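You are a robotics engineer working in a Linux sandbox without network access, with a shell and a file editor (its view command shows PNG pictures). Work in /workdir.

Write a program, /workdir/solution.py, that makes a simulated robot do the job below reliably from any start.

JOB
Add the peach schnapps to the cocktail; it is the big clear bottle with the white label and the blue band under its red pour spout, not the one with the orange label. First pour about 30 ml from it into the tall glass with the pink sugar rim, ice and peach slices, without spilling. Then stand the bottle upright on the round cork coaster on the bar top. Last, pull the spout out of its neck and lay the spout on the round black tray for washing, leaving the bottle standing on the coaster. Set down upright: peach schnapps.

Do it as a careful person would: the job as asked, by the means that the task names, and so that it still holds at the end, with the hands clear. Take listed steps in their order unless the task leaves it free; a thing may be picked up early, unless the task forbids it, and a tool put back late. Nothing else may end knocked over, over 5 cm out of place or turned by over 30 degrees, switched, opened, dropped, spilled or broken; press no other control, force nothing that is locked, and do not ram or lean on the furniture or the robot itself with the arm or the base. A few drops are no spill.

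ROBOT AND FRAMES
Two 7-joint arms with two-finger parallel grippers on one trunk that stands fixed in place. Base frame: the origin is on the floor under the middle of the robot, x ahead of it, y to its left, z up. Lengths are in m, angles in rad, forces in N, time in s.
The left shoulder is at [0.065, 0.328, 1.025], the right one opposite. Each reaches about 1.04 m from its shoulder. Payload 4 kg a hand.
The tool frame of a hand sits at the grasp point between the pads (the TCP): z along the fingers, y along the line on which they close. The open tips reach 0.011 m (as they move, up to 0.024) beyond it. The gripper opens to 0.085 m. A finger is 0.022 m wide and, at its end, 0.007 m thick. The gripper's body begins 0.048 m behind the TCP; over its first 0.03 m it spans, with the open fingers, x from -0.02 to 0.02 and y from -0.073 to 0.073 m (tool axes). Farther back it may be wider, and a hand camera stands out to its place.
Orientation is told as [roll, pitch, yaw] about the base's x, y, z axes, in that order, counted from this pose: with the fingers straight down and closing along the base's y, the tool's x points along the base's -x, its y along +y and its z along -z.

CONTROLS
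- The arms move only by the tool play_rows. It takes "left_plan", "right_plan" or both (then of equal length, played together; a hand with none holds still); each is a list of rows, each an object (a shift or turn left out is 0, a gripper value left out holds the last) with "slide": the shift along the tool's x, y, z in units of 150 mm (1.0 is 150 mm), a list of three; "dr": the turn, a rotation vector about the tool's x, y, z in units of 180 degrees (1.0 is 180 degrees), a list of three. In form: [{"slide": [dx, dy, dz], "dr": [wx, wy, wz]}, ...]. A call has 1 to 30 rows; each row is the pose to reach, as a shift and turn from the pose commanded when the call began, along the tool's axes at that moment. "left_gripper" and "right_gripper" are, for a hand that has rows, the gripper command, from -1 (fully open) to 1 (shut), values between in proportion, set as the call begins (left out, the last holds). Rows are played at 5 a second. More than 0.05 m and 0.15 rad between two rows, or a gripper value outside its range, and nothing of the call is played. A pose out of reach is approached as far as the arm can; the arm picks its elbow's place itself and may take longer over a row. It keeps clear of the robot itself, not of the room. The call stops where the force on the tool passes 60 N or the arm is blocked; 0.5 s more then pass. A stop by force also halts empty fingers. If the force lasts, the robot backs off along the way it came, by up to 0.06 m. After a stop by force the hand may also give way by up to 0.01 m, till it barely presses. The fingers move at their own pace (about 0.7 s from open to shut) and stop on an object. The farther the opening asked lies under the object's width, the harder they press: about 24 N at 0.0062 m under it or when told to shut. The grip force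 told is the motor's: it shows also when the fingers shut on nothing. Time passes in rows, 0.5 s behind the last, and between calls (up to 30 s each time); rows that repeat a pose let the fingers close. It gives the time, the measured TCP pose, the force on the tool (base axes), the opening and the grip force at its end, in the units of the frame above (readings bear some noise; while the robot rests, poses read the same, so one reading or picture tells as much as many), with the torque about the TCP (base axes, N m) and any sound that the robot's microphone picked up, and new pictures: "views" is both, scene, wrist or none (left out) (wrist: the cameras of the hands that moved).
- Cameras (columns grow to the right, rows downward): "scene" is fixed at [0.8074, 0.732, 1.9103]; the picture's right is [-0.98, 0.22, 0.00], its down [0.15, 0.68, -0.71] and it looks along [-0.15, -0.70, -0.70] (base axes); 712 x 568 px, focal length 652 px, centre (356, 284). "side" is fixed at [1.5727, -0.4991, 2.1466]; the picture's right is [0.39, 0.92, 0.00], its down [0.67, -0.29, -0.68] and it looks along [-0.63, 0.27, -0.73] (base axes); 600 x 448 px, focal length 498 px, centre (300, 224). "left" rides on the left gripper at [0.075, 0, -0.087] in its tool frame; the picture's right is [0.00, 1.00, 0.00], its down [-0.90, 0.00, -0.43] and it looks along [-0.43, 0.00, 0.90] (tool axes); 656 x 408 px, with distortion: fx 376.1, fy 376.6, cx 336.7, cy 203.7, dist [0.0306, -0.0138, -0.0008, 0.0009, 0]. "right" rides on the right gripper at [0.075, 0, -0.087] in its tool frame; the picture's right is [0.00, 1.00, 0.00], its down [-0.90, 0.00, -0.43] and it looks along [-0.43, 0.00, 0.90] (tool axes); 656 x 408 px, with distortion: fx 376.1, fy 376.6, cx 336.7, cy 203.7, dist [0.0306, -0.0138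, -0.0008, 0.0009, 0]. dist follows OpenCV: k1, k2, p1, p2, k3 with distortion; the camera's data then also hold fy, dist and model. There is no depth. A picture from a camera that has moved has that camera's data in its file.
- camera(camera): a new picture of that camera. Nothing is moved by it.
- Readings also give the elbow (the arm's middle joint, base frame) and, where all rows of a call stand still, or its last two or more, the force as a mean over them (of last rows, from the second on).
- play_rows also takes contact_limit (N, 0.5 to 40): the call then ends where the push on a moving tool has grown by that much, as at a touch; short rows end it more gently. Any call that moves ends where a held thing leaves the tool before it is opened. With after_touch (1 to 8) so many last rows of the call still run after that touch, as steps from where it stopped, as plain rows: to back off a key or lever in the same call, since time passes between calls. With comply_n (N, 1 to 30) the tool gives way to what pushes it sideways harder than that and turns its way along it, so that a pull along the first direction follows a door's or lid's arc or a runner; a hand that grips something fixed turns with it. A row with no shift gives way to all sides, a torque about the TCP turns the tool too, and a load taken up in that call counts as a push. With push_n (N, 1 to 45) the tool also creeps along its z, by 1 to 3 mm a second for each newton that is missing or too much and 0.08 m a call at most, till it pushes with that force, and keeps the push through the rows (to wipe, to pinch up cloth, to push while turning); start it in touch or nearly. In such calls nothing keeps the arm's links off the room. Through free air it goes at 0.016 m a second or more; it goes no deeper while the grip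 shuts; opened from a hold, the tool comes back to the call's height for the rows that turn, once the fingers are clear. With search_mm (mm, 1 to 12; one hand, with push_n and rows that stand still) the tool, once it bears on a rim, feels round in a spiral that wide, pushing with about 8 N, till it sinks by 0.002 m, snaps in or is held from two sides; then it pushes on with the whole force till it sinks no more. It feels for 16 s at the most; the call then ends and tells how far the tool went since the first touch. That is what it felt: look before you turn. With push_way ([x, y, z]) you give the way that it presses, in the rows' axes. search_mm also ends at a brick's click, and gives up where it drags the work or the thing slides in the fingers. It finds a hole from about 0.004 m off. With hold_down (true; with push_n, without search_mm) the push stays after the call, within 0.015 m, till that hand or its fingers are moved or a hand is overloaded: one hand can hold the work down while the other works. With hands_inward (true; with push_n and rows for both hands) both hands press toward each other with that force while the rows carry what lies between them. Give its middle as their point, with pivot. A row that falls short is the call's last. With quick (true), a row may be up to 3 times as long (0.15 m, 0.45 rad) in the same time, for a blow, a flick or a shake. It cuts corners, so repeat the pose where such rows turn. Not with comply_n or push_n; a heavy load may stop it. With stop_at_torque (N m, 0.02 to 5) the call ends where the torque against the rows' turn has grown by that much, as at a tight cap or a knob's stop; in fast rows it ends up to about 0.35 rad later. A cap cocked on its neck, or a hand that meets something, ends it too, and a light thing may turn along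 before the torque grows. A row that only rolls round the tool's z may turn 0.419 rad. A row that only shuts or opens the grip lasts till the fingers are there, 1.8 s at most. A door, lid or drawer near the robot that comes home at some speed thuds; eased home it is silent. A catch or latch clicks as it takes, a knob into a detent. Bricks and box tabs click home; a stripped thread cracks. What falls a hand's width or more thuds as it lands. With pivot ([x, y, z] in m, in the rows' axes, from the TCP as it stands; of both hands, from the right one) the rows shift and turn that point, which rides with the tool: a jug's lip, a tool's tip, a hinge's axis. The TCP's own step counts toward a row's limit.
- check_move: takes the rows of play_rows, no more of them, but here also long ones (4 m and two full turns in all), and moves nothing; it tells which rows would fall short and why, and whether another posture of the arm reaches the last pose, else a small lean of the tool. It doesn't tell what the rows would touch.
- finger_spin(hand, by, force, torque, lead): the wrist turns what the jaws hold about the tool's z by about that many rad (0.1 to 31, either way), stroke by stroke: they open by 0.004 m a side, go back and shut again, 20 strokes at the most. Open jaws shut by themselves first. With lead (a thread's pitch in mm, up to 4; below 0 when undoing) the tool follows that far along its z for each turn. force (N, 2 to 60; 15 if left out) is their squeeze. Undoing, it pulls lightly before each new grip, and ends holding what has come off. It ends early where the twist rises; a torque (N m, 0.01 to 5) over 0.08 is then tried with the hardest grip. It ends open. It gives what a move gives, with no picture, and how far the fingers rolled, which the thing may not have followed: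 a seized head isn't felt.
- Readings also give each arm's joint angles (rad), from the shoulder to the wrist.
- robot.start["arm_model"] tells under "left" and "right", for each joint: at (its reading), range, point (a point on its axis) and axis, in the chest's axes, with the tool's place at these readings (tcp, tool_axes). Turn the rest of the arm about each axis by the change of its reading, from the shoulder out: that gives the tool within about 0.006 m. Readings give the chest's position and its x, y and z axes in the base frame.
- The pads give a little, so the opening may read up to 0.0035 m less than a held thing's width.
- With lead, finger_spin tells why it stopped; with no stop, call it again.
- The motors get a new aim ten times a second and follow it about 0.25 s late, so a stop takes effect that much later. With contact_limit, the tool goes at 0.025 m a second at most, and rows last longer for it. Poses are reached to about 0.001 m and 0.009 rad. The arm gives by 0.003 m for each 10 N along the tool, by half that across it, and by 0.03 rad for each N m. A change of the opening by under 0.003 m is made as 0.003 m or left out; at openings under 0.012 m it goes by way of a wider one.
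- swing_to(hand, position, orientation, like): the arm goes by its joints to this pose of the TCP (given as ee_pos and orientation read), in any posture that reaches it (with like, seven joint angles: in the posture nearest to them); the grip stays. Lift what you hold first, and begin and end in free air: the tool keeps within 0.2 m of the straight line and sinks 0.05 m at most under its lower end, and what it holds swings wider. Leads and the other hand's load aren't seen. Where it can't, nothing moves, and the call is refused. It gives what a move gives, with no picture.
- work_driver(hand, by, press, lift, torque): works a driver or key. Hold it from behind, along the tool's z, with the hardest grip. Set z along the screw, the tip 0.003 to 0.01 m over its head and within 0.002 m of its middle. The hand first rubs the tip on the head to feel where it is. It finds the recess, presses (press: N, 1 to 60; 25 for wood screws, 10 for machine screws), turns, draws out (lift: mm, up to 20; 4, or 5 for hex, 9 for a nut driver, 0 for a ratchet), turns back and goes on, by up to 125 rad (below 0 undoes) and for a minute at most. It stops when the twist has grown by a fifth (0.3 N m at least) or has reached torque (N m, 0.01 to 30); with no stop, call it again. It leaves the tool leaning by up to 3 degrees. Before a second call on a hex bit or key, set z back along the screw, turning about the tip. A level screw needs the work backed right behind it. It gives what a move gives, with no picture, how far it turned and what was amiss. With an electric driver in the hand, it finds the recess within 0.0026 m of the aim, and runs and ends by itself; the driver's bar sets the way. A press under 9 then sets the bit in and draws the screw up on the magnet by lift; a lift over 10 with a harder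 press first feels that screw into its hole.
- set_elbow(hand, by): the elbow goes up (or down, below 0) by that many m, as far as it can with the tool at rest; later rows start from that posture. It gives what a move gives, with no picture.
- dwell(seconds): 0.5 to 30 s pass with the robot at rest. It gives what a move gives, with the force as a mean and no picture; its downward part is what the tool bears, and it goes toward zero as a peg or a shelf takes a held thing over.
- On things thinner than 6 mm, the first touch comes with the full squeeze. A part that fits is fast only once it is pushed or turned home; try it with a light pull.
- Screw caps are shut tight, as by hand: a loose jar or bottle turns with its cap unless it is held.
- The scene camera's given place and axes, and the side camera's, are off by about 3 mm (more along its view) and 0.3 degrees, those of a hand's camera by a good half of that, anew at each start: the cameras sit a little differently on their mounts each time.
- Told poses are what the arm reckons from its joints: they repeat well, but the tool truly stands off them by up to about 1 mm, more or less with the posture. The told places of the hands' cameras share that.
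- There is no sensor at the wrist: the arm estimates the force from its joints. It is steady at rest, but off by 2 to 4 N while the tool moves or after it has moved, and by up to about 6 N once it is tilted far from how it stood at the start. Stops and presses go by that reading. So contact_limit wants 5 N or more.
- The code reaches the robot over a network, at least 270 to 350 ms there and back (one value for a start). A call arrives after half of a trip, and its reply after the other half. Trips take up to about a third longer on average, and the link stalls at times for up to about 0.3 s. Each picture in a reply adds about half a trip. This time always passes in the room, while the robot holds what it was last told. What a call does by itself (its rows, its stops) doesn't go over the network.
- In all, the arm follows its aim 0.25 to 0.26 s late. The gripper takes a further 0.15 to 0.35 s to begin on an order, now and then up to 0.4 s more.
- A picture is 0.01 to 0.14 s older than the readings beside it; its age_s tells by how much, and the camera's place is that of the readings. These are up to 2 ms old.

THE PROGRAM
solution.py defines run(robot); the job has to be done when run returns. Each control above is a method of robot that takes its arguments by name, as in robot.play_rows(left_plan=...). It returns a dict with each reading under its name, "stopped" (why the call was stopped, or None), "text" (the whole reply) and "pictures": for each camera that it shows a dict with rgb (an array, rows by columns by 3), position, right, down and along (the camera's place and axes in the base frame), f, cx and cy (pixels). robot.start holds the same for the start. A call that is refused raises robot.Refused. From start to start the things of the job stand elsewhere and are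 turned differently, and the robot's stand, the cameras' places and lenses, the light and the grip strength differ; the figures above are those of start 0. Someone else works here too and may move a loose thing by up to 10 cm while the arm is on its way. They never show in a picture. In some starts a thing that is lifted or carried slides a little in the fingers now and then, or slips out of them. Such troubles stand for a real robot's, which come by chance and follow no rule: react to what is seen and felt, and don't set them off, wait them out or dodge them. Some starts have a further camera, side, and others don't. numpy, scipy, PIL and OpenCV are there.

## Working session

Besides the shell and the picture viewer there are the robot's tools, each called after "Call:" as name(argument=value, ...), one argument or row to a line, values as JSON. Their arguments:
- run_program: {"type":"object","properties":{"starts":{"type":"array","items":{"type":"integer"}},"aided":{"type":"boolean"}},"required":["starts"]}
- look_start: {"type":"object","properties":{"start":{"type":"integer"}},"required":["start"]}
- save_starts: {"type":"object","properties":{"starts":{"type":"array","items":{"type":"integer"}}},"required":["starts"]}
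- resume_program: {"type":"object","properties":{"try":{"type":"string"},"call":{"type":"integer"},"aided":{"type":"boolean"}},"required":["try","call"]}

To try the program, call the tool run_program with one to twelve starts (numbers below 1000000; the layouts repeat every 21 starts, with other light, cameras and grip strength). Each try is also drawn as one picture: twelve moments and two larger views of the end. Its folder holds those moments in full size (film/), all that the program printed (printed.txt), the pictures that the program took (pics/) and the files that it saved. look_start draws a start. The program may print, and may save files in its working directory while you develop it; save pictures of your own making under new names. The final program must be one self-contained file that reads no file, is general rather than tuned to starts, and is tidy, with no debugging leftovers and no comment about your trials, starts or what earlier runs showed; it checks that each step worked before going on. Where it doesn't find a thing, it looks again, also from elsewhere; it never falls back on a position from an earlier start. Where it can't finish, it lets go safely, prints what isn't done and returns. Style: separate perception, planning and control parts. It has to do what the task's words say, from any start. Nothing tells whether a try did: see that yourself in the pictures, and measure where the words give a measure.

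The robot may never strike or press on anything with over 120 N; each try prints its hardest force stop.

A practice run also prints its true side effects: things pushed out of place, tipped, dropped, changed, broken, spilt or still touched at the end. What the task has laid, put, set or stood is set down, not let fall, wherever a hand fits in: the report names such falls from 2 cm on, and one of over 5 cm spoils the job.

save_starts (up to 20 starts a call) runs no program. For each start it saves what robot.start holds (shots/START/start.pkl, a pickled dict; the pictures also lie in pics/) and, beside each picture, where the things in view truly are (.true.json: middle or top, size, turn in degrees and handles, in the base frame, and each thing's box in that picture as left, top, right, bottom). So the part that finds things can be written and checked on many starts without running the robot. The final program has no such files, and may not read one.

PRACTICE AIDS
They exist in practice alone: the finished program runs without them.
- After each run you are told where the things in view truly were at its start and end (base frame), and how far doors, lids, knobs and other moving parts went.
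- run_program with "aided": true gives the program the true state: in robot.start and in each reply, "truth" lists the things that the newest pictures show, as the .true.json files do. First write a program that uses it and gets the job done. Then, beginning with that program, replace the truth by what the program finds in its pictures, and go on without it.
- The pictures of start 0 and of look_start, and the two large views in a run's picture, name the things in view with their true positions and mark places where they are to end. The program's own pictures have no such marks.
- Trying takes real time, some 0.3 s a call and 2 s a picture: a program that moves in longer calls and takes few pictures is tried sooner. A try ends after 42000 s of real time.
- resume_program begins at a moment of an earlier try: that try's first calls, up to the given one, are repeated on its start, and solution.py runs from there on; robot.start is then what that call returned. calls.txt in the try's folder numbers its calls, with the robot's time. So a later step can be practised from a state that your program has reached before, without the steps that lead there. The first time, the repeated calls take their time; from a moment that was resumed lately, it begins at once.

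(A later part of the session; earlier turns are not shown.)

```bash
cd /workdir && cat src/1_percept.py
```

```text
# =============================================================================
# Perception
# =============================================================================

class View:
    """One picture with its camera, and the colour maps that are drawn from it."""

    def __init__(self, picture):
        self.rgb = np.asarray(picture["rgb"], np.float32)
        self.eye = np.array(picture["position"], float)
        self.axes = np.array([picture["right"], picture["down"], picture["along"]], float)
        self.focal = np.array([picture["f"], picture.get("fy", picture["f"])], float)
        self.centre = np.array([picture["cx"], picture["cy"]], float) - 0.5
        self.dist = np.array(picture.get("dist", np.zeros(5)), float)

    def project(self, points):
        local = (np.asarray(points, float) - self.eye) @ self.axes.T
        depth = np.maximum(local[..., 2], 1e-4)
        x, y = np.clip(local[..., 0] / depth, -1.5, 1.5), np.clip(local[..., 1] / depth, -1.5, 1.5)
        k1, k2, p1, p2, k3 = self.dist
        r2 = x * x + y * y
        gain = 1 + r2 * (k1 + r2 * (k2 + r2 * k3))
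        xy = np.stack([x * gain + 2 * p1 * x * y + p2 * (r2 + 2 * x * x),
                       y * gain + p1 * (r2 + 2 * y * y) + 2 * p2 * x * y], -1)
        return xy * self.focal + self.centre

    def holds(self, pixels):
        height, width = self.rgb.shape[:2]
        return ((pixels >= 1) & (pixels <= [width - 2, height - 2])).all(-1)

    @staticmethod
    def sample(image, pixels):
        """The image's values at a two-dimensional array of pixel places."""
        return cv2.remap(image, pixels.astype(np.float32), None, cv2.INTER_LINEAR,
                         borderMode=cv2.BORDER_REPLICATE)

    @cached_property
    def contrasts(self):
        """Per colour a linear map in which its things are brighter than their surroundings."""
        r, g, b = cv2.split(cv2.GaussianBlur(self.rgb, (0, 0), 0.7))
        return {"red": (r - 2 * g + b) / 35, "blue": (b - r) / 14,
                "pink": cv2.GaussianBlur(r - 2 * g + b, (0, 0), 1.0) / 8,
                "cork": cv2.GaussianBlur(r - b, (0, 0), 0.8) / 18, "black": -g / 30}

    @cached_property
    def likeness(self):
        """Per colour a map of 0 to 1: how well each pixel matches it."""
        r, g, b = cv2.split(cv2.GaussianBlur(self.rgb, (0, 0), 1.2) + 4)
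        u, v = np.log(r / g), np.log(b / g)
        light = (r + g + b) / (3 * np.percentile(g, 90))
        maps = {
            "red": ramp(u, 0.5, 0.75) * ramp(v + 0.6 * u, 0.0, 0.15) * ramp(r, 70, 100),
            "orange": ramp(u, 0.35, 0.5) * ramp(-v - 0.5 * u, 0.05, 0.2) * ramp(r, 70, 100),
            "blue": ramp(v - u, 0.12, 0.28) * ramp(v, 0.0, 0.08) * ramp(b, 35, 50),
            "pink": (ramp(u + v, 0.0, 0.08) * ramp(u, 0.1, 0.18) * ramp(u, 0.65, 0.5)
                     * ramp(light, 0.42, 0.55)),
            "cork": (ramp(u - v, 0.33, 0.45) * ramp(u - v, 1.1, 0.9) * ramp(u + v, 0.08, 0.0)
                     * ramp(light, 0.4, 0.55)),
            "black": ramp(np.abs(u - v), 0.32, 0.22) * ramp(light, 0.75, 0.6),
        }
        return {name: m.astype(np.float32) for name, m in maps.items()}


# An outline is a list of (colour, points, outward normals) in the thing's frame, as seen from eye.

def ring(radius, height, count):
    return radius * heading(np.arange(count) * 2 * np.pi / count) + height * UP


def tube_sides(colour, centres, radii, eye):
    side = unit(np.cross(np.gradient(centres, axis=0), centres - eye))
    return [(colour, centres + s * side * np.reshape(radii, (-1, 1)), s * side) for s in (1, -1)]


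def cylinder_sides(colour, radius, low, high, count, eye):
    return tube_sides(colour, np.linspace(low, high, count)[:, None] * UP, radius, eye)


def arc_facing(way, radius, height, half_angle, count):
    spokes = heading(azimuth_of(way) + np.linspace(-half_angle, half_angle, count))
    return radius * spokes + height * UP, spokes


def disc_edge(colour, radius, low, high, count, eye):
    """Edge of a flat round thing: the far half of its facing side, the near half of the other."""
    near, far = (low, high) if eye[2] > high else (high, low)
    return [(colour, *arc_facing(eye, radius, near, 1.5, count)),
            (colour, *arc_facing(-eye, radius, far, 1.5, count))]


def band_outline(eye):
    parts = cylinder_sides("blue", BAND_RADIUS, BAND_LOW + 0.003, BAND_HIGH - 0.004, 9, eye)
    for height, way in ((BAND_LOW, -UP), (BAND_HIGH, UP)):
        points, _ = arc_facing(eye, BAND_RADIUS, height, 0.9, 7)
        parts.append(("blue", points, np.tile(way, (7, 1))))
    return parts


def spout_outline(eye):
    z = np.linspace(0.303, 0.3375, 12)
    x, radii = (np.interp(z, NOZZLE[:, 1], NOZZLE[:, k]) for k in (0, 2))
    parts = tube_sides("red", np.c_[x, 0 * z, z], radii, eye)
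    parts.append(("red", np.tile(TIP + [0.0005, 0, 0.0008], (2, 1)), np.tile([0.57, 0, 0.82], (2, 1))))
    for side in (1, -1):
        way = turn(UP, side * 1.3) @ eye
        parts.append(("red", *arc_facing(way, COLLAR_RADIUS, (COLLAR_LOW + COLLAR_HIGH) / 2, 0.35, 4)))
    return parts


def bottle_outline(eye):
    return band_outline(eye) + spout_outline(eye)


def glass_outline(eye):
    near, _ = arc_facing(eye, RIM_RADIUS, RIM_LOW, 1.1, 12)
    return cylinder_sides("pink", RIM_RADIUS, RIM_LOW + 0.004, RIM_HIGH, 6, eye) + [
        ("pink", near, np.tile(-UP, (12, 1))),
        ("pink", *arc_facing(-eye, RIM_RADIUS, RIM_HIGH, 1.4, 16))]


def coaster_outline(eye):
    return disc_edge("cork", COASTER_RADIUS, 0.001, COASTER_HEIGHT, 18, eye)


def tray_outline(eye):
    return disc_edge("black", TRAY_RADIUS, TRAY_HEIGHT - 0.006, TRAY_HEIGHT, 24, eye)


@dataclass
class Fit:
    pose: Pose
    values: np.ndarray
    support: list       # per view, the share of the outline that lies on edges of its colours

    @property
    def best(self):
        return max(self.support)


def find_edges(view, pose, outline, shift, reach):
    """Look across the outline for the steps in colour; gives points, image normals, offsets, weights."""
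    found = []
    steps = np.linspace(-1, 1, 33)
    for colour, points, normals in outline(pose.inverse().place(view.eye)):
        pixels = view.project(pose.place(points))
        across = unit(view.project(pose.place(points + 0.001 * normals)) - pixels)
        scale = view.focal[0] / np.linalg.norm(pose.place(points[0]) - view.eye)
        offsets = steps * max(reach * scale, 3.5)
        gap = max(1.5, 0.3 * reach * scale)
        line = (pixels + shift)[:, None] + across[:, None] * offsets[:, None]
        image = view.contrasts[colour]
        drop = view.sample(image, line - gap * across[:, None]) - view.sample(image, line + gap * across[:, None])
        drop *= view.holds(line)
        weighed = np.maximum(drop, 0) * (1 - 0.4 * steps ** 2)
        peak = weighed.argmax(1)
        crest = np.maximum(drop - 0.6 * drop[np.arange(len(peak)), peak][:, None], 0)
        crest *= np.abs(offsets - offsets[peak][:, None]) <= 1.5 * gap
        offset = (crest * offsets).sum(1) / np.maximum(crest.sum(1), 1e-6)
        inner = pixels + shift + across * (offset - gap - 1)[:, None]
        weight = ramp(weighed.max(1), 0.6, 1.2) * ramp(view.sample(view.likeness[colour], inner[None])[0], 0.05, 0.3)
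        found.append((points, across, offset, weight))
    return [np.concatenate(column) for column in zip(*found)]


def fit_outline(views, outline, pose_of, start, spread, reaches=(0.012, 0.008, 0.005, 0.003, 0.002)):
    """Fit pose_of(values) so that the outline lies on edges in the views.

    spread tells how far each value may stray from start.  Each view may shift a
    little in its picture, since its camera's given place is not exact.
    """
    start, spread = np.array(start, float), np.array(spread, float)
    n = len(start)
    ranges = [np.linalg.norm(pose_of(start).place(outline(UP + 1)[0][1][0]) - v.eye) for v in views]
    slack = [v.focal[0] * np.hypot(0.0015 / r, 0.004 * r + 0.002) for v, r in zip(views, ranges)]
    sigma = np.r_[spread, np.repeat(slack, 2)]
    change = np.zeros(len(sigma))
    for reach in reaches:
        values = start + change[:n]
        pose = pose_of(values)
        nudged = [pose_of(values + 1e-4 * e) for e in np.eye(n)]
        rows, offsets, weights, limits = [], [], [], []
        for k, view in enumerate(views):
            own = slice(n + 2 * k, n + 2 * k + 2)
            points, across, offset, weight = find_edges(view, pose, outline, change[own], reach)
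            pixels = view.project(pose.place(points))
            row = np.zeros((len(points), len(sigma)))
            for i, other in enumerate(nudged):
                row[:, i] = ((view.project(other.place(points)) - pixels) * across).sum(1) / 1e-4
            row[:, own] = across
            rows.append(row)
            offsets.append(offset)
            weights.append(weight)
            limits.append(np.full(len(points), 0.8 + 0.25 * reach * view.focal[0] / ranges[k]))
        jacobian, offset, weight, limit = map(np.concatenate, (rows, offsets, weights, limits))
        step = np.zeros(len(sigma))
        for softness in (4, 2, 1, 1):
            trust = weight / (1 + ((offset - jacobian @ step) / (softness * limit)) ** 2) / (2 * limit) ** 2
            step = np.linalg.solve(jacobian.T @ (jacobian * trust[:, None]) + np.diag(sigma ** -2),
                                   jacobian.T @ (trust * offset) - change / sigma ** 2)
        change += step
    agreement = weight * np.exp(-0.5 * ((offset - jacobian @ step) / limit) ** 2)
    values = start + change[:n]
    return Fit(pose_of(values), values, [float(a.mean()) for a in np.split(agreement, len(views))])


def colour_share(view, colour, feet, points):
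    """For each foot, how much of the points about it shows the colour."""
    image, total = view.likeness[colour], np.zeros(len(feet), np.float32)
    for first in range(0, len(feet), 20000):
        pixels = view.project(feet[first:first + 20000, None] + np.asarray(points))
        total[first:first + 20000] = (view.sample(image, pixels) * view.holds(pixels)).mean(1)
    return total


def band_vote(view, feet):
    return colour_share(view, "blue", feet, [0.24 * UP, 0.25 * UP, 0.26 * UP])


def nozzle_vote(view, feet):
    return colour_share(view, "red", feet, [0.298 * UP, 0.312 * UP])


def bottle_vote(view, feet):
    return np.sqrt(band_vote(view, feet) * nozzle_vote(view, feet))


def other_bottle_vote(view, feet):
    return np.sqrt(colour_share(view, "orange", feet, [0.235 * UP, 0.245 * UP])
                   * colour_share(view, "orange", feet, [0.295 * UP, 0.308 * UP]))


def ring_vote(colour, inside, outside):
    return lambda view, feet: np.maximum(
        colour_share(view, colour, feet, inside) - colour_share(view, colour, feet, outside), 0)


@dataclass(frozen=True)
class RoundThing:
    name: str
    vote: object
    outline: object
    grid: float


GLASS = RoundThing("glass", ring_vote("pink", ring(0.036, 0.218, 12), np.r_[
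    ring(0.07, 0.23, 8), [0.15 * UP, 0.17 * UP]]), glass_outline, 0.006)
COASTER = RoundThing("coaster", ring_vote("cork", np.r_[ring(0.04, 0.006, 10), ring(0.015, 0.006, 3)],
                                          ring(0.064, 0.0, 10)), coaster_outline, 0.008)
TRAY = RoundThing("tray", ring_vote("black", np.r_[ring(0.16, 0.012, 16), ring(0.08, 0.004, 6)],
                                    ring(0.2, 0.012, 16)), tray_outline, 0.012)


def search_grid(heights, step, near=None, within=0.16):
    """Places for a thing's foot: all that the arms reach, or those about a place."""
    if near is None:
        axes = [np.arange(0.25, 1.3, step), np.arange(-0.7, 0.7, step)]
    else:
        axes = [middle + np.arange(-within, within, step) for middle in near[:2]]
    return np.stack(np.meshgrid(*axes, np.atleast_1d(heights), indexing="ij"), -1).reshape(-1, 3)


def best_places(views, vote, feet, count=3):
    """The feet with the most votes, well apart from each other, each with its votes."""
    votes = sum(vote(view, feet) for view in views)
    places = []
    while len(places) < count and votes.max() > 0.2:
        top = votes.max()
        close = np.linalg.norm(feet - feet[votes.argmax()], axis=1)
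        crest = (close < 0.025) & (votes > 0.85 * top)
        places.append((np.average(feet[crest], 0, votes[crest]), float(top)))
        votes = votes * (close > 0.04)
    return places


def find_round(thing, views, bar, near=None):
    """The foot of the glass, coaster or tray on the bar top, or None."""
    fits = [(fit_outline(views, thing.outline, upright, foot, [0.02, 0.02, 0.002]), votes)
            for foot, votes in best_places(views, thing.vote, search_grid(bar, thing.grid, near))]
    fits = [(fit, votes) for fit, votes in fits if fit.best > 0.3]
    if not fits:
        return None
    fit, _ = max(fits, key=lambda f: sum(f[0].support) + f[1])
    return np.r_[fit.pose.p[:2], bar]


def find_other_bottle(views, bar):
    """The foot of the bottle with the orange neck, or None."""
    places = best_places(views, other_bottle_vote, search_grid(bar, 0.006), 1)
    return places[0][0] if places and places[0][1] > 0.8 else None


def fit_standing_bottle(views, foot, height_spread, yaw=None):
    """Fit x, y, z and yaw of the upright bottle from a rough foot."""
    def pose_of(v):
        return upright(v[:3], v[3])
    rough = fit_outline(views, bottle_outline, pose_of, np.r_[foot, yaw or 0.0],
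                        [0.02, 0.02, height_spread, 1e-3], (0.012, 0.008, 0.005))
    yaws = np.arange(6) * np.pi / 3 if yaw is None else [yaw]
    fits = [fit_outline(views, bottle_outline, pose_of, np.r_[rough.pose.p, y],
                        [0.02, 0.02, height_spread, 1.0], (0.006, 0.004, 0.003, 0.002, 0.0015)) for y in yaws]
    return max(fits, key=lambda f: sum(f.support))


def find_bottle(views, bar=None, near=None):
    """The pose of the standing schnapps bottle, or None; the bar's height may be unknown."""
    heights = np.arange(0.7, 1.1, 0.012) if bar is None else bar
    feet = search_grid(heights, 0.009 if bar is None else 0.004, near)
    fits = [fit_standing_bottle(views, foot, 0.03 if bar is None else 0.002)
            for foot, _ in best_places(views, bottle_vote, feet, 2)]
    fits = [fit for fit in fits if fit.best > 0.4]
    return max(fits, key=lambda f: sum(f.support)).pose if fits else None


def track_bottle(views, bottle):
    """The standing bottle's pose anew, or None; it may have been moved."""
    fit = fit_standing_bottle(views, bottle.p, 0.002)
    return fit.pose if fit.best > 0.55 else find_bottle(views, bottle.p[2], bottle.p)


def track_band(views, bottle):
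    """As track_bottle, by the blue band alone; the bottle is taken not to have turned."""
    feet = [bottle.p] + [foot for foot, _ in best_places(views, band_vote, search_grid(bottle.p[2], 0.004, bottle.p), 2)]
    fit = max((fit_outline(views, band_outline, upright, foot, [0.01, 0.01, 0.001]) for foot in feet),
              key=lambda f: sum(f.support))
    return Pose(np.r_[fit.pose.p[:2], bottle.p[2]], bottle.R) if fit.best > 0.4 else None


def fit_held_bottle(views, tool, in_hand, outline):
    """The bottle's pose in the tool frame after it may have slid or turned between the pads, or None."""
    def held(v):
        return Pose(np.array([v[0], 0, v[1]]), turn((0, 1, 0), v[2])) * in_hand * upright(np.zeros(3), v[3])

    fits = [fit_outline(views, outline, lambda v: tool * held(v), [slide, 0, 0, 0], [0.015, 0.002, 0.05, 0.1])
            for slide in (0.0, -0.015, 0.015, -0.03)]
    fit = max(fits, key=lambda f: sum(f.support) - 3 * abs(f.values[0]))
    return held(fit.values) if fit.best > 0.45 else None


def shows_spout(view, bottle):
    """Whether the red spout is seen on top of the bottle."""
    return nozzle_vote(view, bottle.place([[0, 0, 0.3]]) - 0.3 * UP)[0] > 0.3


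def shows_band(view, bottle):
    """Whether the top of the blue band is seen where the bottle's pose puts it."""
    return band_vote(view, bottle.place([[0, 0, 0.26]]) - 0.25 * UP)[0] > 0.3


WALL_STEP = 0.00025
WALL_HEIGHTS = np.arange(0.175, 0.075, -WALL_STEP)


def unrolled_wall(view, bottle, radius, half_angle, count):
    """The picture on the bottle's near wall (far wall: radius below 0), and where it is in sight."""
    spokes = heading(azimuth_of(bottle.inverse().place(view.eye)) + np.linspace(-half_angle, half_angle, count))
    pixels = view.project(bottle.place(radius * spokes + WALL_HEIGHTS[:, None, None] * UP))
    return view.sample(view.rgb, pixels) + 4, view.holds(pixels)


def find_level(view, bottle):
    """The liquid's height in the upright, held bottle, or None.

    Seen from the holding hand, the surface meets the far wall in a thin teal line.
    """
    wall, _ = unrolled_wall(view, bottle, -INNER_RADIUS, 0.85, 61)
    r, g, b = cv2.split(cv2.GaussianBlur(wall, (0, 0), 1.2))
    teal = np.log(g * b / r ** 2) / 2
    line = np.clip(teal - np.roll(teal, 9, 0), 0, 0.09) + np.clip(teal - np.roll(teal, -9, 0), -0.01, 0.04)
    line *= ramp(teal - np.percentile(teal, 70), -0.04, 0.0)
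    line[:9] = line[-9:] = 0
    strength = cv2.dilate(line, np.ones((11, 1))).mean(1)
    middle = int(np.clip(strength.argmax(), 14, len(WALL_HEIGHTS) - 15))
    if strength[middle] < 0.04:
        return None
    near = line[middle - 14:middle + 15]
    return float(np.median(WALL_HEIGHTS[middle - 14 + near.argmax(0)][near.max(0) >= strength[middle] / 2]))


def label_print(view, bottle):
    """The print on the label that faces the holding hand."""
    wall, in_sight = unrolled_wall(view, bottle, BODY_RADIUS, 0.75, 215)
    grey = np.log(wall[..., 1])
    return np.clip(cv2.GaussianBlur(grey, (0, 0), 1.0) - cv2.GaussianBlur(grey, (0, 0), 3.5), -0.1, 0.1) * in_sight


def track_label(view, bottle, label):
    """The held bottle's pose, near the given one, in which its label shows as it did before; or None."""
    def overlay(image, patch):
        return cv2.matchTemplate(image.astype(np.float32), patch.astype(np.float32), cv2.TM_CCORR)

    top, bottom = (int(np.argmin(np.abs(WALL_HEIGHTS - height))) for height in (0.14, 0.126))
    patch = label[top:bottom, 35:-35]
    matches = []
    for shift in search_grid(0.0, 0.0012, np.zeros(2), 0.0048):
        now = label_print(view, bottle.shifted(shift))
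        shared = np.maximum(overlay(now != 0, patch ** 2), 0.3 * (patch ** 2).sum())
        _, likeness, _, (_, row) = cv2.minMaxLoc(overlay(now, patch) / np.sqrt(shared * np.abs(overlay(now ** 2, patch != 0)) + 1e-3))
        matches.append((likeness, shift + (top - row) * WALL_STEP * UP))
    likeness, shift = max(matches, key=lambda match: match[0])
    return bottle.shifted(shift) if likeness > 0.55 else None


def find_lying_spout(views, floor, near, within):
    """The spout that lies on the floor's height about a place, or None.

    The pose is at its middle, with x along it.  It is the slim red shape of that
    size when the pictures are redrawn as seen from above.
    """
    cell = 0.0015
    grid = search_grid(floor + 0.011, cell, near, within)
    side = int(round(np.sqrt(len(grid))))
    grid = grid.reshape(side, side, 3)
    found = []
    for view in views:
        pixels = view.project(grid)
        red = view.sample(view.likeness["red"], pixels) * view.holds(pixels) > 0.4
        count, labels = cv2.connectedComponents(red.astype(np.uint8))
        for label in range(1, count):
            points = grid[labels == label]
            if not 0.0006 < len(points) * cell ** 2 < 0.003:
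                continue
            middle = points.mean(0)
            spreads, axes = np.linalg.eigh(np.cov((points - middle)[:, :2].T))
            breadth, length = np.sqrt(spreads)
            if 0.012 < length < 0.027 and breadth < min(0.011, 0.62 * length):
                steepness = unit(view.eye - middle)[2]
                found.append((steepness - level_distance(middle, near), upright(middle, azimuth_of(axes[:, 1]))))
    return max(found, key=lambda f: f[0])[1] if found else None
```

```bash
cd /workdir && cat src/2_plan.py
```

```text
# =============================================================================
# Planning
# =============================================================================

NECK_GRIP, BODY_GRIP, COLLAR_GRIP = 0.253, 0.122, 0.296     # TCP heights on the bottle
CARRY_HEIGHT = 0.025        # of the bottle's foot over the bar top
TRAVEL_HEIGHT = 0.46        # of a hand that passes over everything on the bar top
STANDOFF = 0.13             # a hand looks from this far before it closes in
AMPLE_ROOM, LEAST_ROOM = 0.04, 0.004
BOTTLE_STRENGTH = 15.5      # N of upward force that lifts the full bottle with a margin

JOINT_TORQUES = np.array([39.0, 39.0, 39.0, 39.0, 9.0, 9.0, 9.0])
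# Masses: kg, the joint that carries it, and its share of the way between two joints (7 is the TCP).
ARM_MASSES = [(1.16, 1, 1, 3, 0.24), (1.16, 2, 1, 3, 0.78), (0.93, 3, 3, 5, 0.24), (0.68, 4, 3, 5, 0.87),
              (0.68, 5, 5, 7, 0.15), (0.5, 6, 5, 7, 0.44), (1.35, 6, 5, 7, 0.71)]
# Bodies are sets of balls (x, y, z, radius); what is in their way are posts (x, y, radius, low, high).
HAND_BALLS = np.array([[0, 0, -z, 0.047] for z in (0.27, 0.23, 0.19, 0.15)]
                      + [[0, 0, -0.11, 0.043], [0.07, 0, -0.1, 0.025]]
                      + [[0, s * y, z, r] for s in (1, -1) for y, z, r in (
                          (0.053, -0.063, 0.022), (0.056, -0.03, 0.016), (0.047, 0.0, 0.012))])
BOTTLE_BALLS = np.array([[0, 0, z, BODY_RADIUS + 0.002] for z in np.linspace(0.01, 0.17, 7)])
NO_BALLS = np.zeros((0, 4))


def bottle_posts(foot):
    x, y, z = foot
    return [[x, y, BODY_RADIUS, z, z + 0.19], [x, y, COLLAR_RADIUS + 0.003, z, z + TIP[2]]]


def axis_post(foot):
    """The bottle's axis alone, for a hand that is to come about it."""
    x, y, z = foot
    return [x, y, 0.0, z, z + TIP[2]]


def glass_posts(foot):
    x, y, z = foot
    return [[x, y, RIM_RADIUS, z, z + RIM_HIGH + 0.014]]


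def placed_balls(pose, balls):
    return np.c_[pose.place(balls[:, :3]), balls[:, 3]]


def ball_posts(balls):
    x, y, z, r = balls.reshape(-1, 4).T
    return np.c_[x, y, r, z - 0.8 * r, z + 0.8 * r].tolist()


def clearance(balls, posts):
    """The least distance of each set of balls from the posts."""
    x, y, z, r = np.moveaxis(balls, -1, 0)
    least = np.full(x.shape, np.inf)
    for px, py, radius, low, high in posts:
        beside = np.maximum(np.hypot(x - px, y - py) - radius, 0)
        least = np.minimum(least, np.hypot(beside, np.maximum(np.maximum(low - z, z - high), 0)))
    return (least - r).min(-1)


class Arm:
    """Kinematics, body and strength of one arm.  Joint angles may come in batches."""

    def __init__(self, model, chest):
        self.rest = np.array(model["at"])
        self.low, self.high = np.array(model["range"]).T
        self.points = chest.place(model["point"])
        self.shoulder = self.points[1]
        self.axes = unit(model["axis"]) @ chest.R.T
        axes = Rotation.from_matrix(np.transpose(model["tool_axes"])).as_matrix()
        self.tool = chest * Pose(np.array(model["tcp"]), axes)

    def chain(self, q):
        """The places of the joints and the TCP, the joints' axes and the tool's axes."""
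        R, shift = np.broadcast_to(np.eye(3), q.shape[:-1] + (3, 3)), 0.0
        points, axes = [], []
        for k in range(7):
            points.append(R @ self.points[k] + shift)
            axes.append(R @ self.axes[k])
            R = R @ turn(self.axes[k], q[..., k] - self.rest[k])
            shift = points[-1] - R @ self.points[k]
        return np.stack(points + [R @ self.tool.p + shift], -2), np.stack(axes, -2), R @ self.tool.R

    @staticmethod
    def jacobian(points, axes):
        columns = np.concatenate([np.cross(axes, points[..., 7:, :] - points[..., :7, :]), 0.3 * axes], -1)
        return np.swapaxes(columns, -1, -2)

    def solve(self, q, p, R, rounds=4):
        """The nearest joint angles for a batch of tool poses, and by how much they miss."""
        for k in range(rounds + 1):
            points, axes, now = self.chain(q)
            spin = Rotation.from_matrix(R @ np.swapaxes(now, 1, 2)).as_rotvec()
            error = np.c_[p - points[:, 7], 0.3 * spin]
            if k == rounds:
                return q, np.linalg.norm(error, axis=1)
            J = self.jacobian(points, axes)
            Jt = np.swapaxes(J, 1, 2)
            step = (Jt @ np.linalg.solve(J @ Jt + 1e-4 * np.eye(6), error[..., None]))[..., 0]
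            step /= np.maximum(np.abs(step).max(1, keepdims=True) / 0.4, 1)
            q = np.clip(q + step, self.low, self.high)

    def follow(self, q, routes):
        """The joint angles along routes (equally long lists of poses), and the worst miss of each."""
        q = np.broadcast_to(q, (len(routes), 7))
        points, _, R = self.chain(q)
        p, track, worst = points[:, 7], [], 0.0
        for leg in zip(*routes):
            goal_p, goal_R = np.array([pose.p for pose in leg]), np.array([pose.R for pose in leg])
            spin = Rotation.from_matrix(goal_R @ np.swapaxes(R, 1, 2)).as_rotvec()
            count = 1 + int(max(np.linalg.norm(goal_p - p, axis=1).max() / 0.04,
                                np.linalg.norm(spin, axis=1).max() / 0.16))
            for share in np.arange(1, count + 1) / count:
                q, miss = self.solve(q, p + share * (goal_p - p), Rotation.from_rotvec(share * spin).as_matrix() @ R)
                track.append(q)
                worst = np.maximum(worst, miss)
            p, R = goal_p, goal_R
        return np.stack(track, 1), worst

    def balls(self, q, load=NO_BALLS):
        """The arm, the hand and its load (given in the tool frame) as balls."""
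        points, _, R = self.chain(q)
        shares = np.linspace(0, 1, 7)[1:, None]
        links = [points[..., [a], :] * (1 - shares) + points[..., [b], :] * shares for a, b in ((1, 3), (3, 5))]
        hand = np.r_[HAND_BALLS, load]
        centres = np.concatenate(links + [points[..., 7:, :] + hand[:, :3] @ np.swapaxes(R, -1, -2)], -2)
        radii = np.r_[np.full(12, 0.055), hand[:, 3]]
        return np.concatenate([centres, np.broadcast_to(radii[:, None], centres.shape[:-1] + (1,))], -1)

    def ease(self, q):
        """How far the arm is from its joints' ends and from singular postures, scaled to a length."""
        J = self.jacobian(*self.chain(q)[:2])
        agility = np.sqrt(np.abs(np.linalg.eigvalsh(J @ np.swapaxes(J, -1, -2))[..., 0]))
        return np.minimum(0.15 * np.minimum(q - self.low, self.high - q).min(-1), 0.6 * agility)

    def lifting_strength(self, q):
        """The upward force at the TCP that the motors can give besides bearing the arm."""
        points, axes, _ = self.chain(q)

        def levers(point):
            return (axes * np.cross(point[..., None, :] - points[..., :7, :], UP)).sum(-1)

        own = sum(9.81 * mass * (np.arange(7) <= joint)
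                  * levers(points[..., a, :] * (1 - share) + points[..., b, :] * share)
                  for mass, joint, a, b, share in ARM_MASSES)
        lever = levers(points[..., 7, :])
        return ((JOINT_TORQUES - np.sign(lever) * own) / np.maximum(np.abs(lever), 1e-6)).min(-1)


@dataclass
class Ways:
    """Routes (equally long lists of tool poses) to choose from, each with a cost."""

    purpose: str
    routes: list
    costs: list
    strength_needed: float = 0.0    # N of upward force at the route's end
    strength_wanted: float = 0.0


@dataclass
class Planner:
    """Chooses among routes for one arm by the room that they leave."""

    arm: Arm
    joints: np.ndarray
    posts: list
    bar: float
    load: np.ndarray

    def room(self, track):
        balls = self.arm.balls(track, self.load)
        room = np.minimum(clearance(balls, self.posts), self.arm.ease(track))
        if len(self.load):      # the elbow is raised on the way while the bottle is carried
            return np.minimum(room, 0.015 * (self.arm.lifting_strength(track) - BOTTLE_STRENGTH + 1.5))
        return np.minimum(room, (balls[..., 3:14, 2] - balls[..., 3:14, 3]).min(-1) - self.bar - 0.02)

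    def rate(self, routes, joints=None):
        """Each route's score, which is -inf where it cannot be taken, and its joint angles."""
        track, miss = self.arm.follow(self.joints if joints is None else joints, routes)
        room = np.minimum(self.room(track), AMPLE_ROOM)
        least = LEAST_ROOM if joints is not None else min(LEAST_ROOM, self.room(self.joints) - 0.002)
        possible = (miss < 0.003) & (room.min(1) > least)
        return np.where(possible, room.min(1) + 0.5 * room.mean(1), -np.inf), track

    def best(self, ways, scores, ends):
        strength = self.arm.lifting_strength(ends)
        scores = np.where(strength < ways.strength_needed, -np.inf, scores + 0.002 * np.minimum(strength, ways.strength_wanted))
        if not np.isfinite(scores).any():
            raise Setback(f"there is no free way to {ways.purpose}")
        return int(np.argmax(scores))

    def choose(self, ways):
        """The number of the best route from where the arm is."""
        scores, track = self.rate(ways.routes)
        return self.best(ways, scores - ways.costs, track[:, -1])

    def route(self, ways):
        return ways.routes[self.choose(ways)]

    def entry(self, ways):
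        """The first pose of the route that is best in any posture, and that posture.

        Each route is tried backward from its end, with the elbow more or less swung out.
        """
        elbows = (-0.4, -0.9, -1.3, -1.7)
        routes = [route for route in ways.routes for _ in elbows]
        bearings = np.array([azimuth_of(route[-1].p - self.arm.shoulder) for route in routes])
        out = np.resize(elbows, len(routes))
        seeds = np.stack(np.broadcast_arrays(bearings * self.arm.axes[0, 2] + 0.54 * out, 0.4 - 0.4 * out,
                                             out, 1.5, -0.2, -0.2, -0.8 * out), -1)
        ends, _ = self.arm.solve(seeds, np.array([r[-1].p for r in routes]), np.array([r[-1].R for r in routes]), 25)
        scores, track = self.rate([route[::-1] for route in routes], ends)
        swing = self.joints + np.linspace(0, 1, 13)[1:, None] * (track[:, -1:] - self.joints)
        scores[clearance(self.arm.balls(swing), self.posts).min(1) < 0.01] = -np.inf
        scores -= np.repeat(ways.costs, len(elbows)) + 0.002 * np.abs(track[:, -1] - self.joints).max(1)
        k = self.best(ways, scores, ends)
        return routes[k][0], track[k, -1]


def over(pose, bar):
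    """The pose raised to where the hand passes over everything."""
    return pose.shifted(max(bar + TRAVEL_HEIGHT - pose.p[2], 0) * UP)


def degrees(first, last, step):
    return np.radians(np.arange(first, last + step / 2, step))


def ways_up(pose, bar):
    """To the travelling height: straight up, or back as well where the arm is stretched far."""
    azimuth, pitch = azimuth_of(np.cross(UP, pose.R[:, 1])), np.arcsin(-pose.R[2, 2])
    backs = np.array([0.0, 0.1, 0.2, 0.3])
    tops = [over(tool_pose(pose.p - back * heading(azimuth), azimuth, pitch * (1 - 2.5 * back)), bar) for back in backs]
    return Ways("the travelling height", [[pose.shifted(0.04 * UP), top] for top in tops], 0.2 * backs)


def ways_to_watch(target, bar, azimuth, distance, hiding):
    """To poses from which the hand's camera sees the target past the hiding posts, near the azimuth."""
    routes, costs = [], []
    for swerve in degrees(-60, 60, 15):
        for dip in degrees(35, 65, 15):
            reach = max(distance, (bar + TRAVEL_HEIGHT + 0.07 - target[2]) / np.sin(dip))
            back = np.sin(dip) * UP - np.cos(dip) * heading(azimuth + swerve)
            sight = np.c_[target + np.linspace(0.07, reach, 16)[:, None] * back, np.zeros(16)]
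            routes.append([looking_pose(target + reach * back, target)])
            costs.append(0.012 * abs(swerve) + 0.01 * dip + 0.1 * (reach - distance)
                         - 0.6 * min(clearance(sight, hiding), 0.06))
    return Ways("a place to look from", routes, costs)


BOTTLE_AZIMUTHS = degrees(-100, 40, 5)
HANDY_AZIMUTH = np.radians(-40)


def neck_pose(foot, azimuth):
    return tool_pose(foot + NECK_GRIP * UP, azimuth)


def body_pose(foot, azimuth):
    return tool_pose(foot + BODY_GRIP * UP, azimuth)


def ways_to_bottle(foot, bar):
    """From above to before the bottle's neck, about the neck with room to turn it, and down to the body."""
    routes, costs = [], []
    for azimuth in BOTTLE_AZIMUTHS:
        neck = neck_pose(foot, azimuth)
        before = neck.backed(STANDOFF).shifted(0.04 * UP)
        for stroke in (-0.6, 0.6, 0.0):
            if BOTTLE_AZIMUTHS[0] <= azimuth + stroke <= BOTTLE_AZIMUTHS[-1]:
                routes.append([over(before, bar), before, neck, neck_pose(foot, azimuth + stroke), neck,
                               body_pose(foot, azimuth)])
                costs.append(0.01 * abs(azimuth - HANDY_AZIMUTH) - 0.05 * abs(stroke))
    return Ways("the bottle", routes, costs, BOTTLE_STRENGTH)


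def plan_stroke(planner, bottle, any_yaw):
    """With the hand about the neck: the azimuths (from, to) of the next turn of the bottle.

    They are equal once the hand can take the body there with the spout bent to its left.
    """
    azimuths = BOTTLE_AZIMUTHS
    free = azimuths[planner.rate([[neck_pose(bottle.p, a)] for a in azimuths])[0] > 0.035]
    needed = wrap(azimuths + np.pi / 2 - azimuth_of(bottle.R[:, 0])) * (not any_yaw)
    costs = 0.01 * np.abs(azimuths - HANDY_AZIMUTH) + 0.008 * np.abs(needed) + 0.01 * (np.abs(needed) > 0.15)
    routes = [[neck_pose(bottle.p, a), body_pose(bottle.p, a)] for a in azimuths]
    k = planner.choose(Ways("the bottle's body", routes, costs, BOTTLE_STRENGTH))
    goal, needed = azimuths[k], needed[k]
    low, high = np.r_[free, goal].min(), np.r_[free, goal].max()
    stroke = np.clip(needed, low - high, high - low)
    if abs(stroke) < 0.15:
        if abs(needed) > 0.45:
            raise Setback("there is no room to turn the bottle")
        return goal, goal
    begin = np.clip(goal - stroke, max(low, low - stroke), min(high, high - stroke))
    return begin, begin + stroke


def detours(begin, end):
    """Poses to pass through between two poses, each with its cost: on the line or beside it."""
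    side, spin = unit(np.cross(UP, end.p - begin.p)), begin.turn_to(end)
    return [(Pose(begin.p + gone * (end.p - begin.p) + by * side, begin.R @ Rotation.from_rotvec(turned * spin).as_matrix()),
             0.06 * abs(by) + 0.005 * abs(turned - gone))
            for gone, turned in ((0.5, 0.5), (0.3, 1.0), (0.5, 0.0)) for by in (0.0, -0.06, 0.06, -0.13, 0.13)]


def held_upright(foot, azimuth, in_hand):
    """The tool pose, pointing about at the azimuth, that holds the bottle upright over foot."""
    level = tool_pose(np.zeros(3), azimuth) * in_hand
    return upright(foot, azimuth_of(level.R[:, 0])) * in_hand.inverse()


def ways_to_coaster(begin, foot, in_hand):
    """With the upright bottle round the glass to stand over foot, and the empty hand's way back."""
    routes, costs = [], []
    for azimuth in degrees(-100, 10, 10):
        end = held_upright(foot, azimuth, in_hand)
        for via, cost in detours(begin, end):
            routes.append([via, end, end.backed(0.09)])
            costs.append(cost + 0.01 * abs(azimuth - HANDY_AZIMUTH))
    return Ways("the coaster", routes, costs)


DOSE = 30.0                                 # ml
MIDDLING_LEVEL = 0.13                       # stands in for a level that cannot be read
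READY_TILT, MOST_TILT, TILT_PER_ROW = np.radians([70.0, 128.0, 5.0])
POUR_ROWS, ROW_TIME = 26, 0.2
TIP_OVER_RIM, TIP_BEFORE_MIDDLE, STAND_BACK = 0.03, 0.014, 0.16
FLOW = 26.6                                 # ml/s under 1 m of liquid; it goes with the root of the head
INSIDE = np.array([[0.008, INNER_RADIUS], [0.16, INNER_RADIUS], [0.17, 0.033], [0.185, 0.028], [0.198, 0.021],
                   [0.21, 0.015], [0.225, 0.011], [0.292, 0.0095]])     # height, inner radius


@dataclass(frozen=True)
class Pour:
    """The way of the tool that tips the bottle to the hand's left, its spout over the glass."""

    glass: np.ndarray
    azimuth: float
    in_hand: Pose

    def pose(self, tilt):
        level = held_upright(np.zeros(3), self.azimuth, self.in_hand)
        tipped = Pose(np.zeros(3), turn(heading(self.azimuth), -tilt)) * level
        tip = (tipped * self.in_hand).place(TIP)
        height = max(RIM_HIGH + TIP_OVER_RIM, CARRY_HEIGHT + BODY_RADIUS * np.sin(tilt) + tip[2])
        back = np.interp(tilt, [0, READY_TILT], [STAND_BACK, TIP_BEFORE_MIDDLE])
        return tipped.shifted(self.glass + height * UP - back * heading(self.azimuth + np.pi / 2) - tip)

    def poses(self, first, last, step=0.12):
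        return [self.pose(t) for t in np.linspace(first, last, 2 + int(abs(last - first) / step))[1:]]

    def posts(self):
        """The room that the hand and the bottle sweep."""
        balls = np.r_[HAND_BALLS, placed_balls(self.in_hand, BOTTLE_BALLS)]
        return ball_posts(np.array([placed_balls(pose, balls) for pose in self.poses(1.0, MOST_TILT, 0.4)]))


def plan_pour(planner, begin, glass, in_hand):
    """The pour, and the poses that carry the bottle to where it begins."""
    pours, routes, costs = [], [], []
    for azimuth in degrees(-85, -15, 10):
        pour = Pour(glass, azimuth, in_hand)
        tipping = [pour.pose(0.0)] + pour.poses(0.0, MOST_TILT, 0.4)
        for via, cost in detours(begin, tipping[0]):
            pours.append(pour)
            routes.append([via] + tipping)
            costs.append(cost + 0.012 * abs(azimuth - np.radians(-55)))
    k = planner.choose(Ways("the glass", routes, costs))
    return pours[k], routes[k][:2]


class Contents:
    """The liquid in the bottle, reckoned with the inside cut into equal cells."""

    CELL = 0.003
    CELL_ML = 1e6 * CELL ** 3

    def __init__(self):
        across = (np.arange(-12, 12) + 0.5) * self.CELL
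        x, y, z = np.meshgrid(across, across, np.arange(INSIDE[0, 0], INSIDE[-1, 0], self.CELL) + self.CELL / 2)
        inside = np.hypot(x, y) < np.interp(z, *INSIDE.T)
        self.x, self.z = x[inside], z[inside]

    def volume(self, level):
        return self.CELL_ML * ramp(level - self.z, -self.CELL / 2, self.CELL / 2).sum()

    def flow(self, volume, tilt):
        heights = self.z * np.cos(tilt) - self.x * np.sin(tilt)
        below = int(np.clip(volume / self.CELL_ML, 0, len(heights) - 1))
        head = np.partition(heights, below)[below] - (TIP[2] * np.cos(tilt) - TIP[0] * np.sin(tilt))
        return FLOW * np.sqrt(max(head, 0.0))

    def poured(self, volume, tilts):
        left = volume
        for tilt in np.interp(np.arange(0, len(tilts), 0.25), np.arange(len(tilts)), tilts):
            left -= self.flow(left, tilt) * ROW_TIME / 4
        return volume - left

    def tilts_for(self, volume, dose):
        """The tilt in each row of one call that pours the dose and ends ready again."""
        rows = np.arange(1, POUR_ROWS + 1)
        steepest = READY_TILT + TILT_PER_ROW * np.minimum(rows, POUR_ROWS - rows)
        low, high = READY_TILT, MOST_TILT
        for _ in range(10):
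            top = (low + high) / 2
            low, high = (top, high) if self.poured(volume, np.minimum(steepest, top)) < dose else (low, top)
        return np.minimum(steepest, top)


def collar_pose(bottle, azimuth, pitch):
    return tool_pose(bottle.place(COLLAR_GRIP * UP), azimuth, pitch).backed(0.004)


def ways_to_spout(bottle, bar, shoulder):
    """From above to before the spout's collar and about it, with strength left to pull."""
    bearing = azimuth_of(bottle.p - shoulder)
    grips = [collar_pose(bottle, bearing + swerve, pitch) for swerve in degrees(-20, 50, 10) for pitch in degrees(0, 20, 10)]
    routes = [[over(grip.backed(STANDOFF), bar), grip.backed(STANDOFF), grip] for grip in grips]
    return Ways("the spout", routes, np.zeros(len(routes)), strength_wanted=45.0)


def ways_to_tray(tray, shoulder):
    """From above to just over the tray's floor and down to it, the hand as steep as it can be."""
    bearing = azimuth_of(tray - shoulder)
    routes, costs = [], []
    for radius, around in [(0.08, 0.0), (0.08, 0.7), (0.115, 0.0), (0.115, 0.5), (0.115, 1.0)]:
        spot = tray - radius * heading(bearing + around) + (TRAY_FLOOR + 0.025) * UP
        for swerve in degrees(-10, 20, 10):
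            for pitch in degrees(20, 68, 8):
                down = tool_pose(spot, bearing + swerve, pitch)
                top = over(tool_pose(spot - 0.2 * heading(bearing + swerve), bearing + swerve, pitch / 2), tray[2])
                routes.append([top, down.shifted(0.06 * UP).backed(0.02), down])
                costs.append(0.05 * radius + 0.01 * abs(swerve) - 0.03 * pitch)
    return Ways("the tray", routes, costs)


def ways_to_lying_spout(spout, bar):
    """From above down to the lying spout, the fingers closing across it."""
    routes, costs = [], []
    for along in (0.0, np.pi):
        for swerve in degrees(-30, 30, 15):
            for pitch in degrees(40, 90, 10):
                azimuth = azimuth_of(spout.R[:, 0]) + along + swerve
                down = tool_pose(np.r_[spout.p[:2], bar + 0.02], azimuth, pitch)
                above = down.backed(0.09)
                top = over(tool_pose(above.p - 0.05 * heading(azimuth), azimuth, pitch / 2), bar)
                routes.append([top, above, down])
                costs.append(0.03 * abs(swerve) + 0.01 * abs(pitch - 1.1))
    return Ways("the lying spout", routes, costs)
```

```bash
cd /workdir && cat src/3_control.py
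```

```text
# =============================================================================
# Control
# =============================================================================

FULL_OPENING = 0.085


class Link:
    """Calls to the robot, and its newest readings."""

    def __init__(self, robot):
        self.robot, self.readings = robot, robot.start
        self.fixed_cameras = [name for name in ("scene", "side") if name in robot.start["pictures"]]

    def call(self, control, **arguments):
        try:
            reply = getattr(self.robot, control)(**arguments)
        except self.robot.Refused as refusal:
            raise Setback(f"the robot refused {control}: {refusal}") from None
        if "left_ee_pos" in reply:
            self.readings = reply
        return reply

    def views(self, *cameras):
        return [View(self.call("camera", camera=name)["pictures"][name]) for name in cameras]


class Hand:
    """One arm with its gripper."""

    def __init__(self, link, side):
        self.link, self.side = link, side
        start = link.robot.start
        chest = Pose(np.array(start["chest position"]), np.transpose(start["chest axes"]))
        self.arm = Arm(start["arm_model"][side], chest)
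        self.held_width = None

    def reading(self, name):
        return np.array(self.link.readings[f"{self.side}_{name}"], float)

    @property
    def pose(self):
        return Pose(self.reading("ee_pos"), Rotation.from_euler("xyz", self.reading("orientation")).as_matrix() @ TOOL_DOWN)

    @property
    def azimuth(self):
        return azimuth_of(np.cross(UP, self.pose.R[:, 1]))

    @property
    def joints(self):
        return self.reading("joint angles")

    @property
    def load(self):
        return -self.reading("contact_force")[2]

    def check_hold(self):
        if self.held_width is not None and self.reading("opening") < 0.55 * self.held_width:
            self.held_width = None
            raise Dropped(f"the {self.side} fingers have closed on nothing")

    def play(self, poses, **options):
        """One call with a row for each pose; gives why it was stopped, or None."""
        now = self.pose
        rows = [{"slide": (now.R.T @ (pose.p - now.p) / 0.15).tolist(), "dr": (now.turn_to(pose) / np.pi).tolist()}
                for pose in poses]
        stopped = self.link.call("play_rows", **{f"{self.side}_plan": rows}, **options)["stopped"]
        self.check_hold()
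        return stopped

    def travel(self, goals, step, step_turn=0.12, **options):
        """Go through the poses in straight lines; gives why it was stopped, or None."""
        goals = list(goals)
        while goals:
            poses = [self.pose]
            while goals and len(poses) <= 30:
                poses += poses[-1].path_to(goals[0], step, step_turn)
                if len(poses) <= 31:
                    goals.pop(0)
            stopped = self.play(poses[1:31], **options)
            if stopped:
                return stopped
            if goals and np.linalg.norm(self.pose.p - poses[30].p) > 0.02:
                return "it fell short"
        return None

    def move(self, *goals, step=0.035, step_turn=0.12, within=0.004):
        """Go through the poses in free air and end at the last."""
        stopped = self.travel(goals, step, step_turn)
        if not stopped and np.linalg.norm(self.pose.p - goals[-1].p) > within:
            stopped = self.travel(goals[-1:], step, step_turn)
        if stopped or np.linalg.norm(self.pose.p - goals[-1].p) > 0.012:
            raise Setback(f"the {self.side} arm did not get where it should: {stopped or 'it fell short'}")

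    def touch(self, goal, force):
        """Go slowly toward the pose; tells whether it met something, which stops it twice at one place."""
        stop = None
        while self.travel([goal], 0.005, contact_limit=force):
            if stop is not None and np.linalg.norm(goal.p - stop) - np.linalg.norm(goal.p - self.pose.p) < 0.004:
                return True
            stop = self.pose.p
        return False

    def set_elbow(self, height):
        self.link.call("set_elbow", hand=self.side, by=float(height - self.reading("elbow")[2]))
        self.check_hold()

    def keep_elbow_up(self, height):
        if self.reading("elbow")[2] < height - 0.06:
            self.set_elbow(height)

    def swing(self, pose, posture):
        """Go by the joints to the pose, and bring the elbow to where the posture has it."""
        with warnings.catch_warnings():
            warnings.simplefilter("ignore")
            orientation = Rotation.from_matrix(pose.R @ TOOL_DOWN).as_euler("xyz")
        stopped = self.link.call("swing_to", hand=self.side, position=pose.p.tolist(),
                                 orientation=orientation.tolist(), like=list(map(float, posture)))["stopped"]
        self.check_hold()
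        if stopped:
            raise Setback(f"the {self.side} arm's swing was stopped: {stopped}")
        height = self.arm.chain(posture)[0][3, 2]
        if abs(height - self.reading("elbow")[2]) > 0.015:
            self.set_elbow(height)

    def set_fingers(self, opening):
        self.held_width = None
        self.play([self.pose] * 4, **{f"{self.side}_gripper": 1 - 2 * opening / FULL_OPENING})

    def open(self, opening=FULL_OPENING):
        self.set_fingers(opening)

    def grasp(self, width, tolerance=0.005):
        """Shut the fingers; tells whether they hold something of that width, else opens them again."""
        self.set_fingers(0.0)
        if abs(self.reading("opening") - width) > tolerance:
            self.open()
            return False
        self.held_width = width
        return True
```

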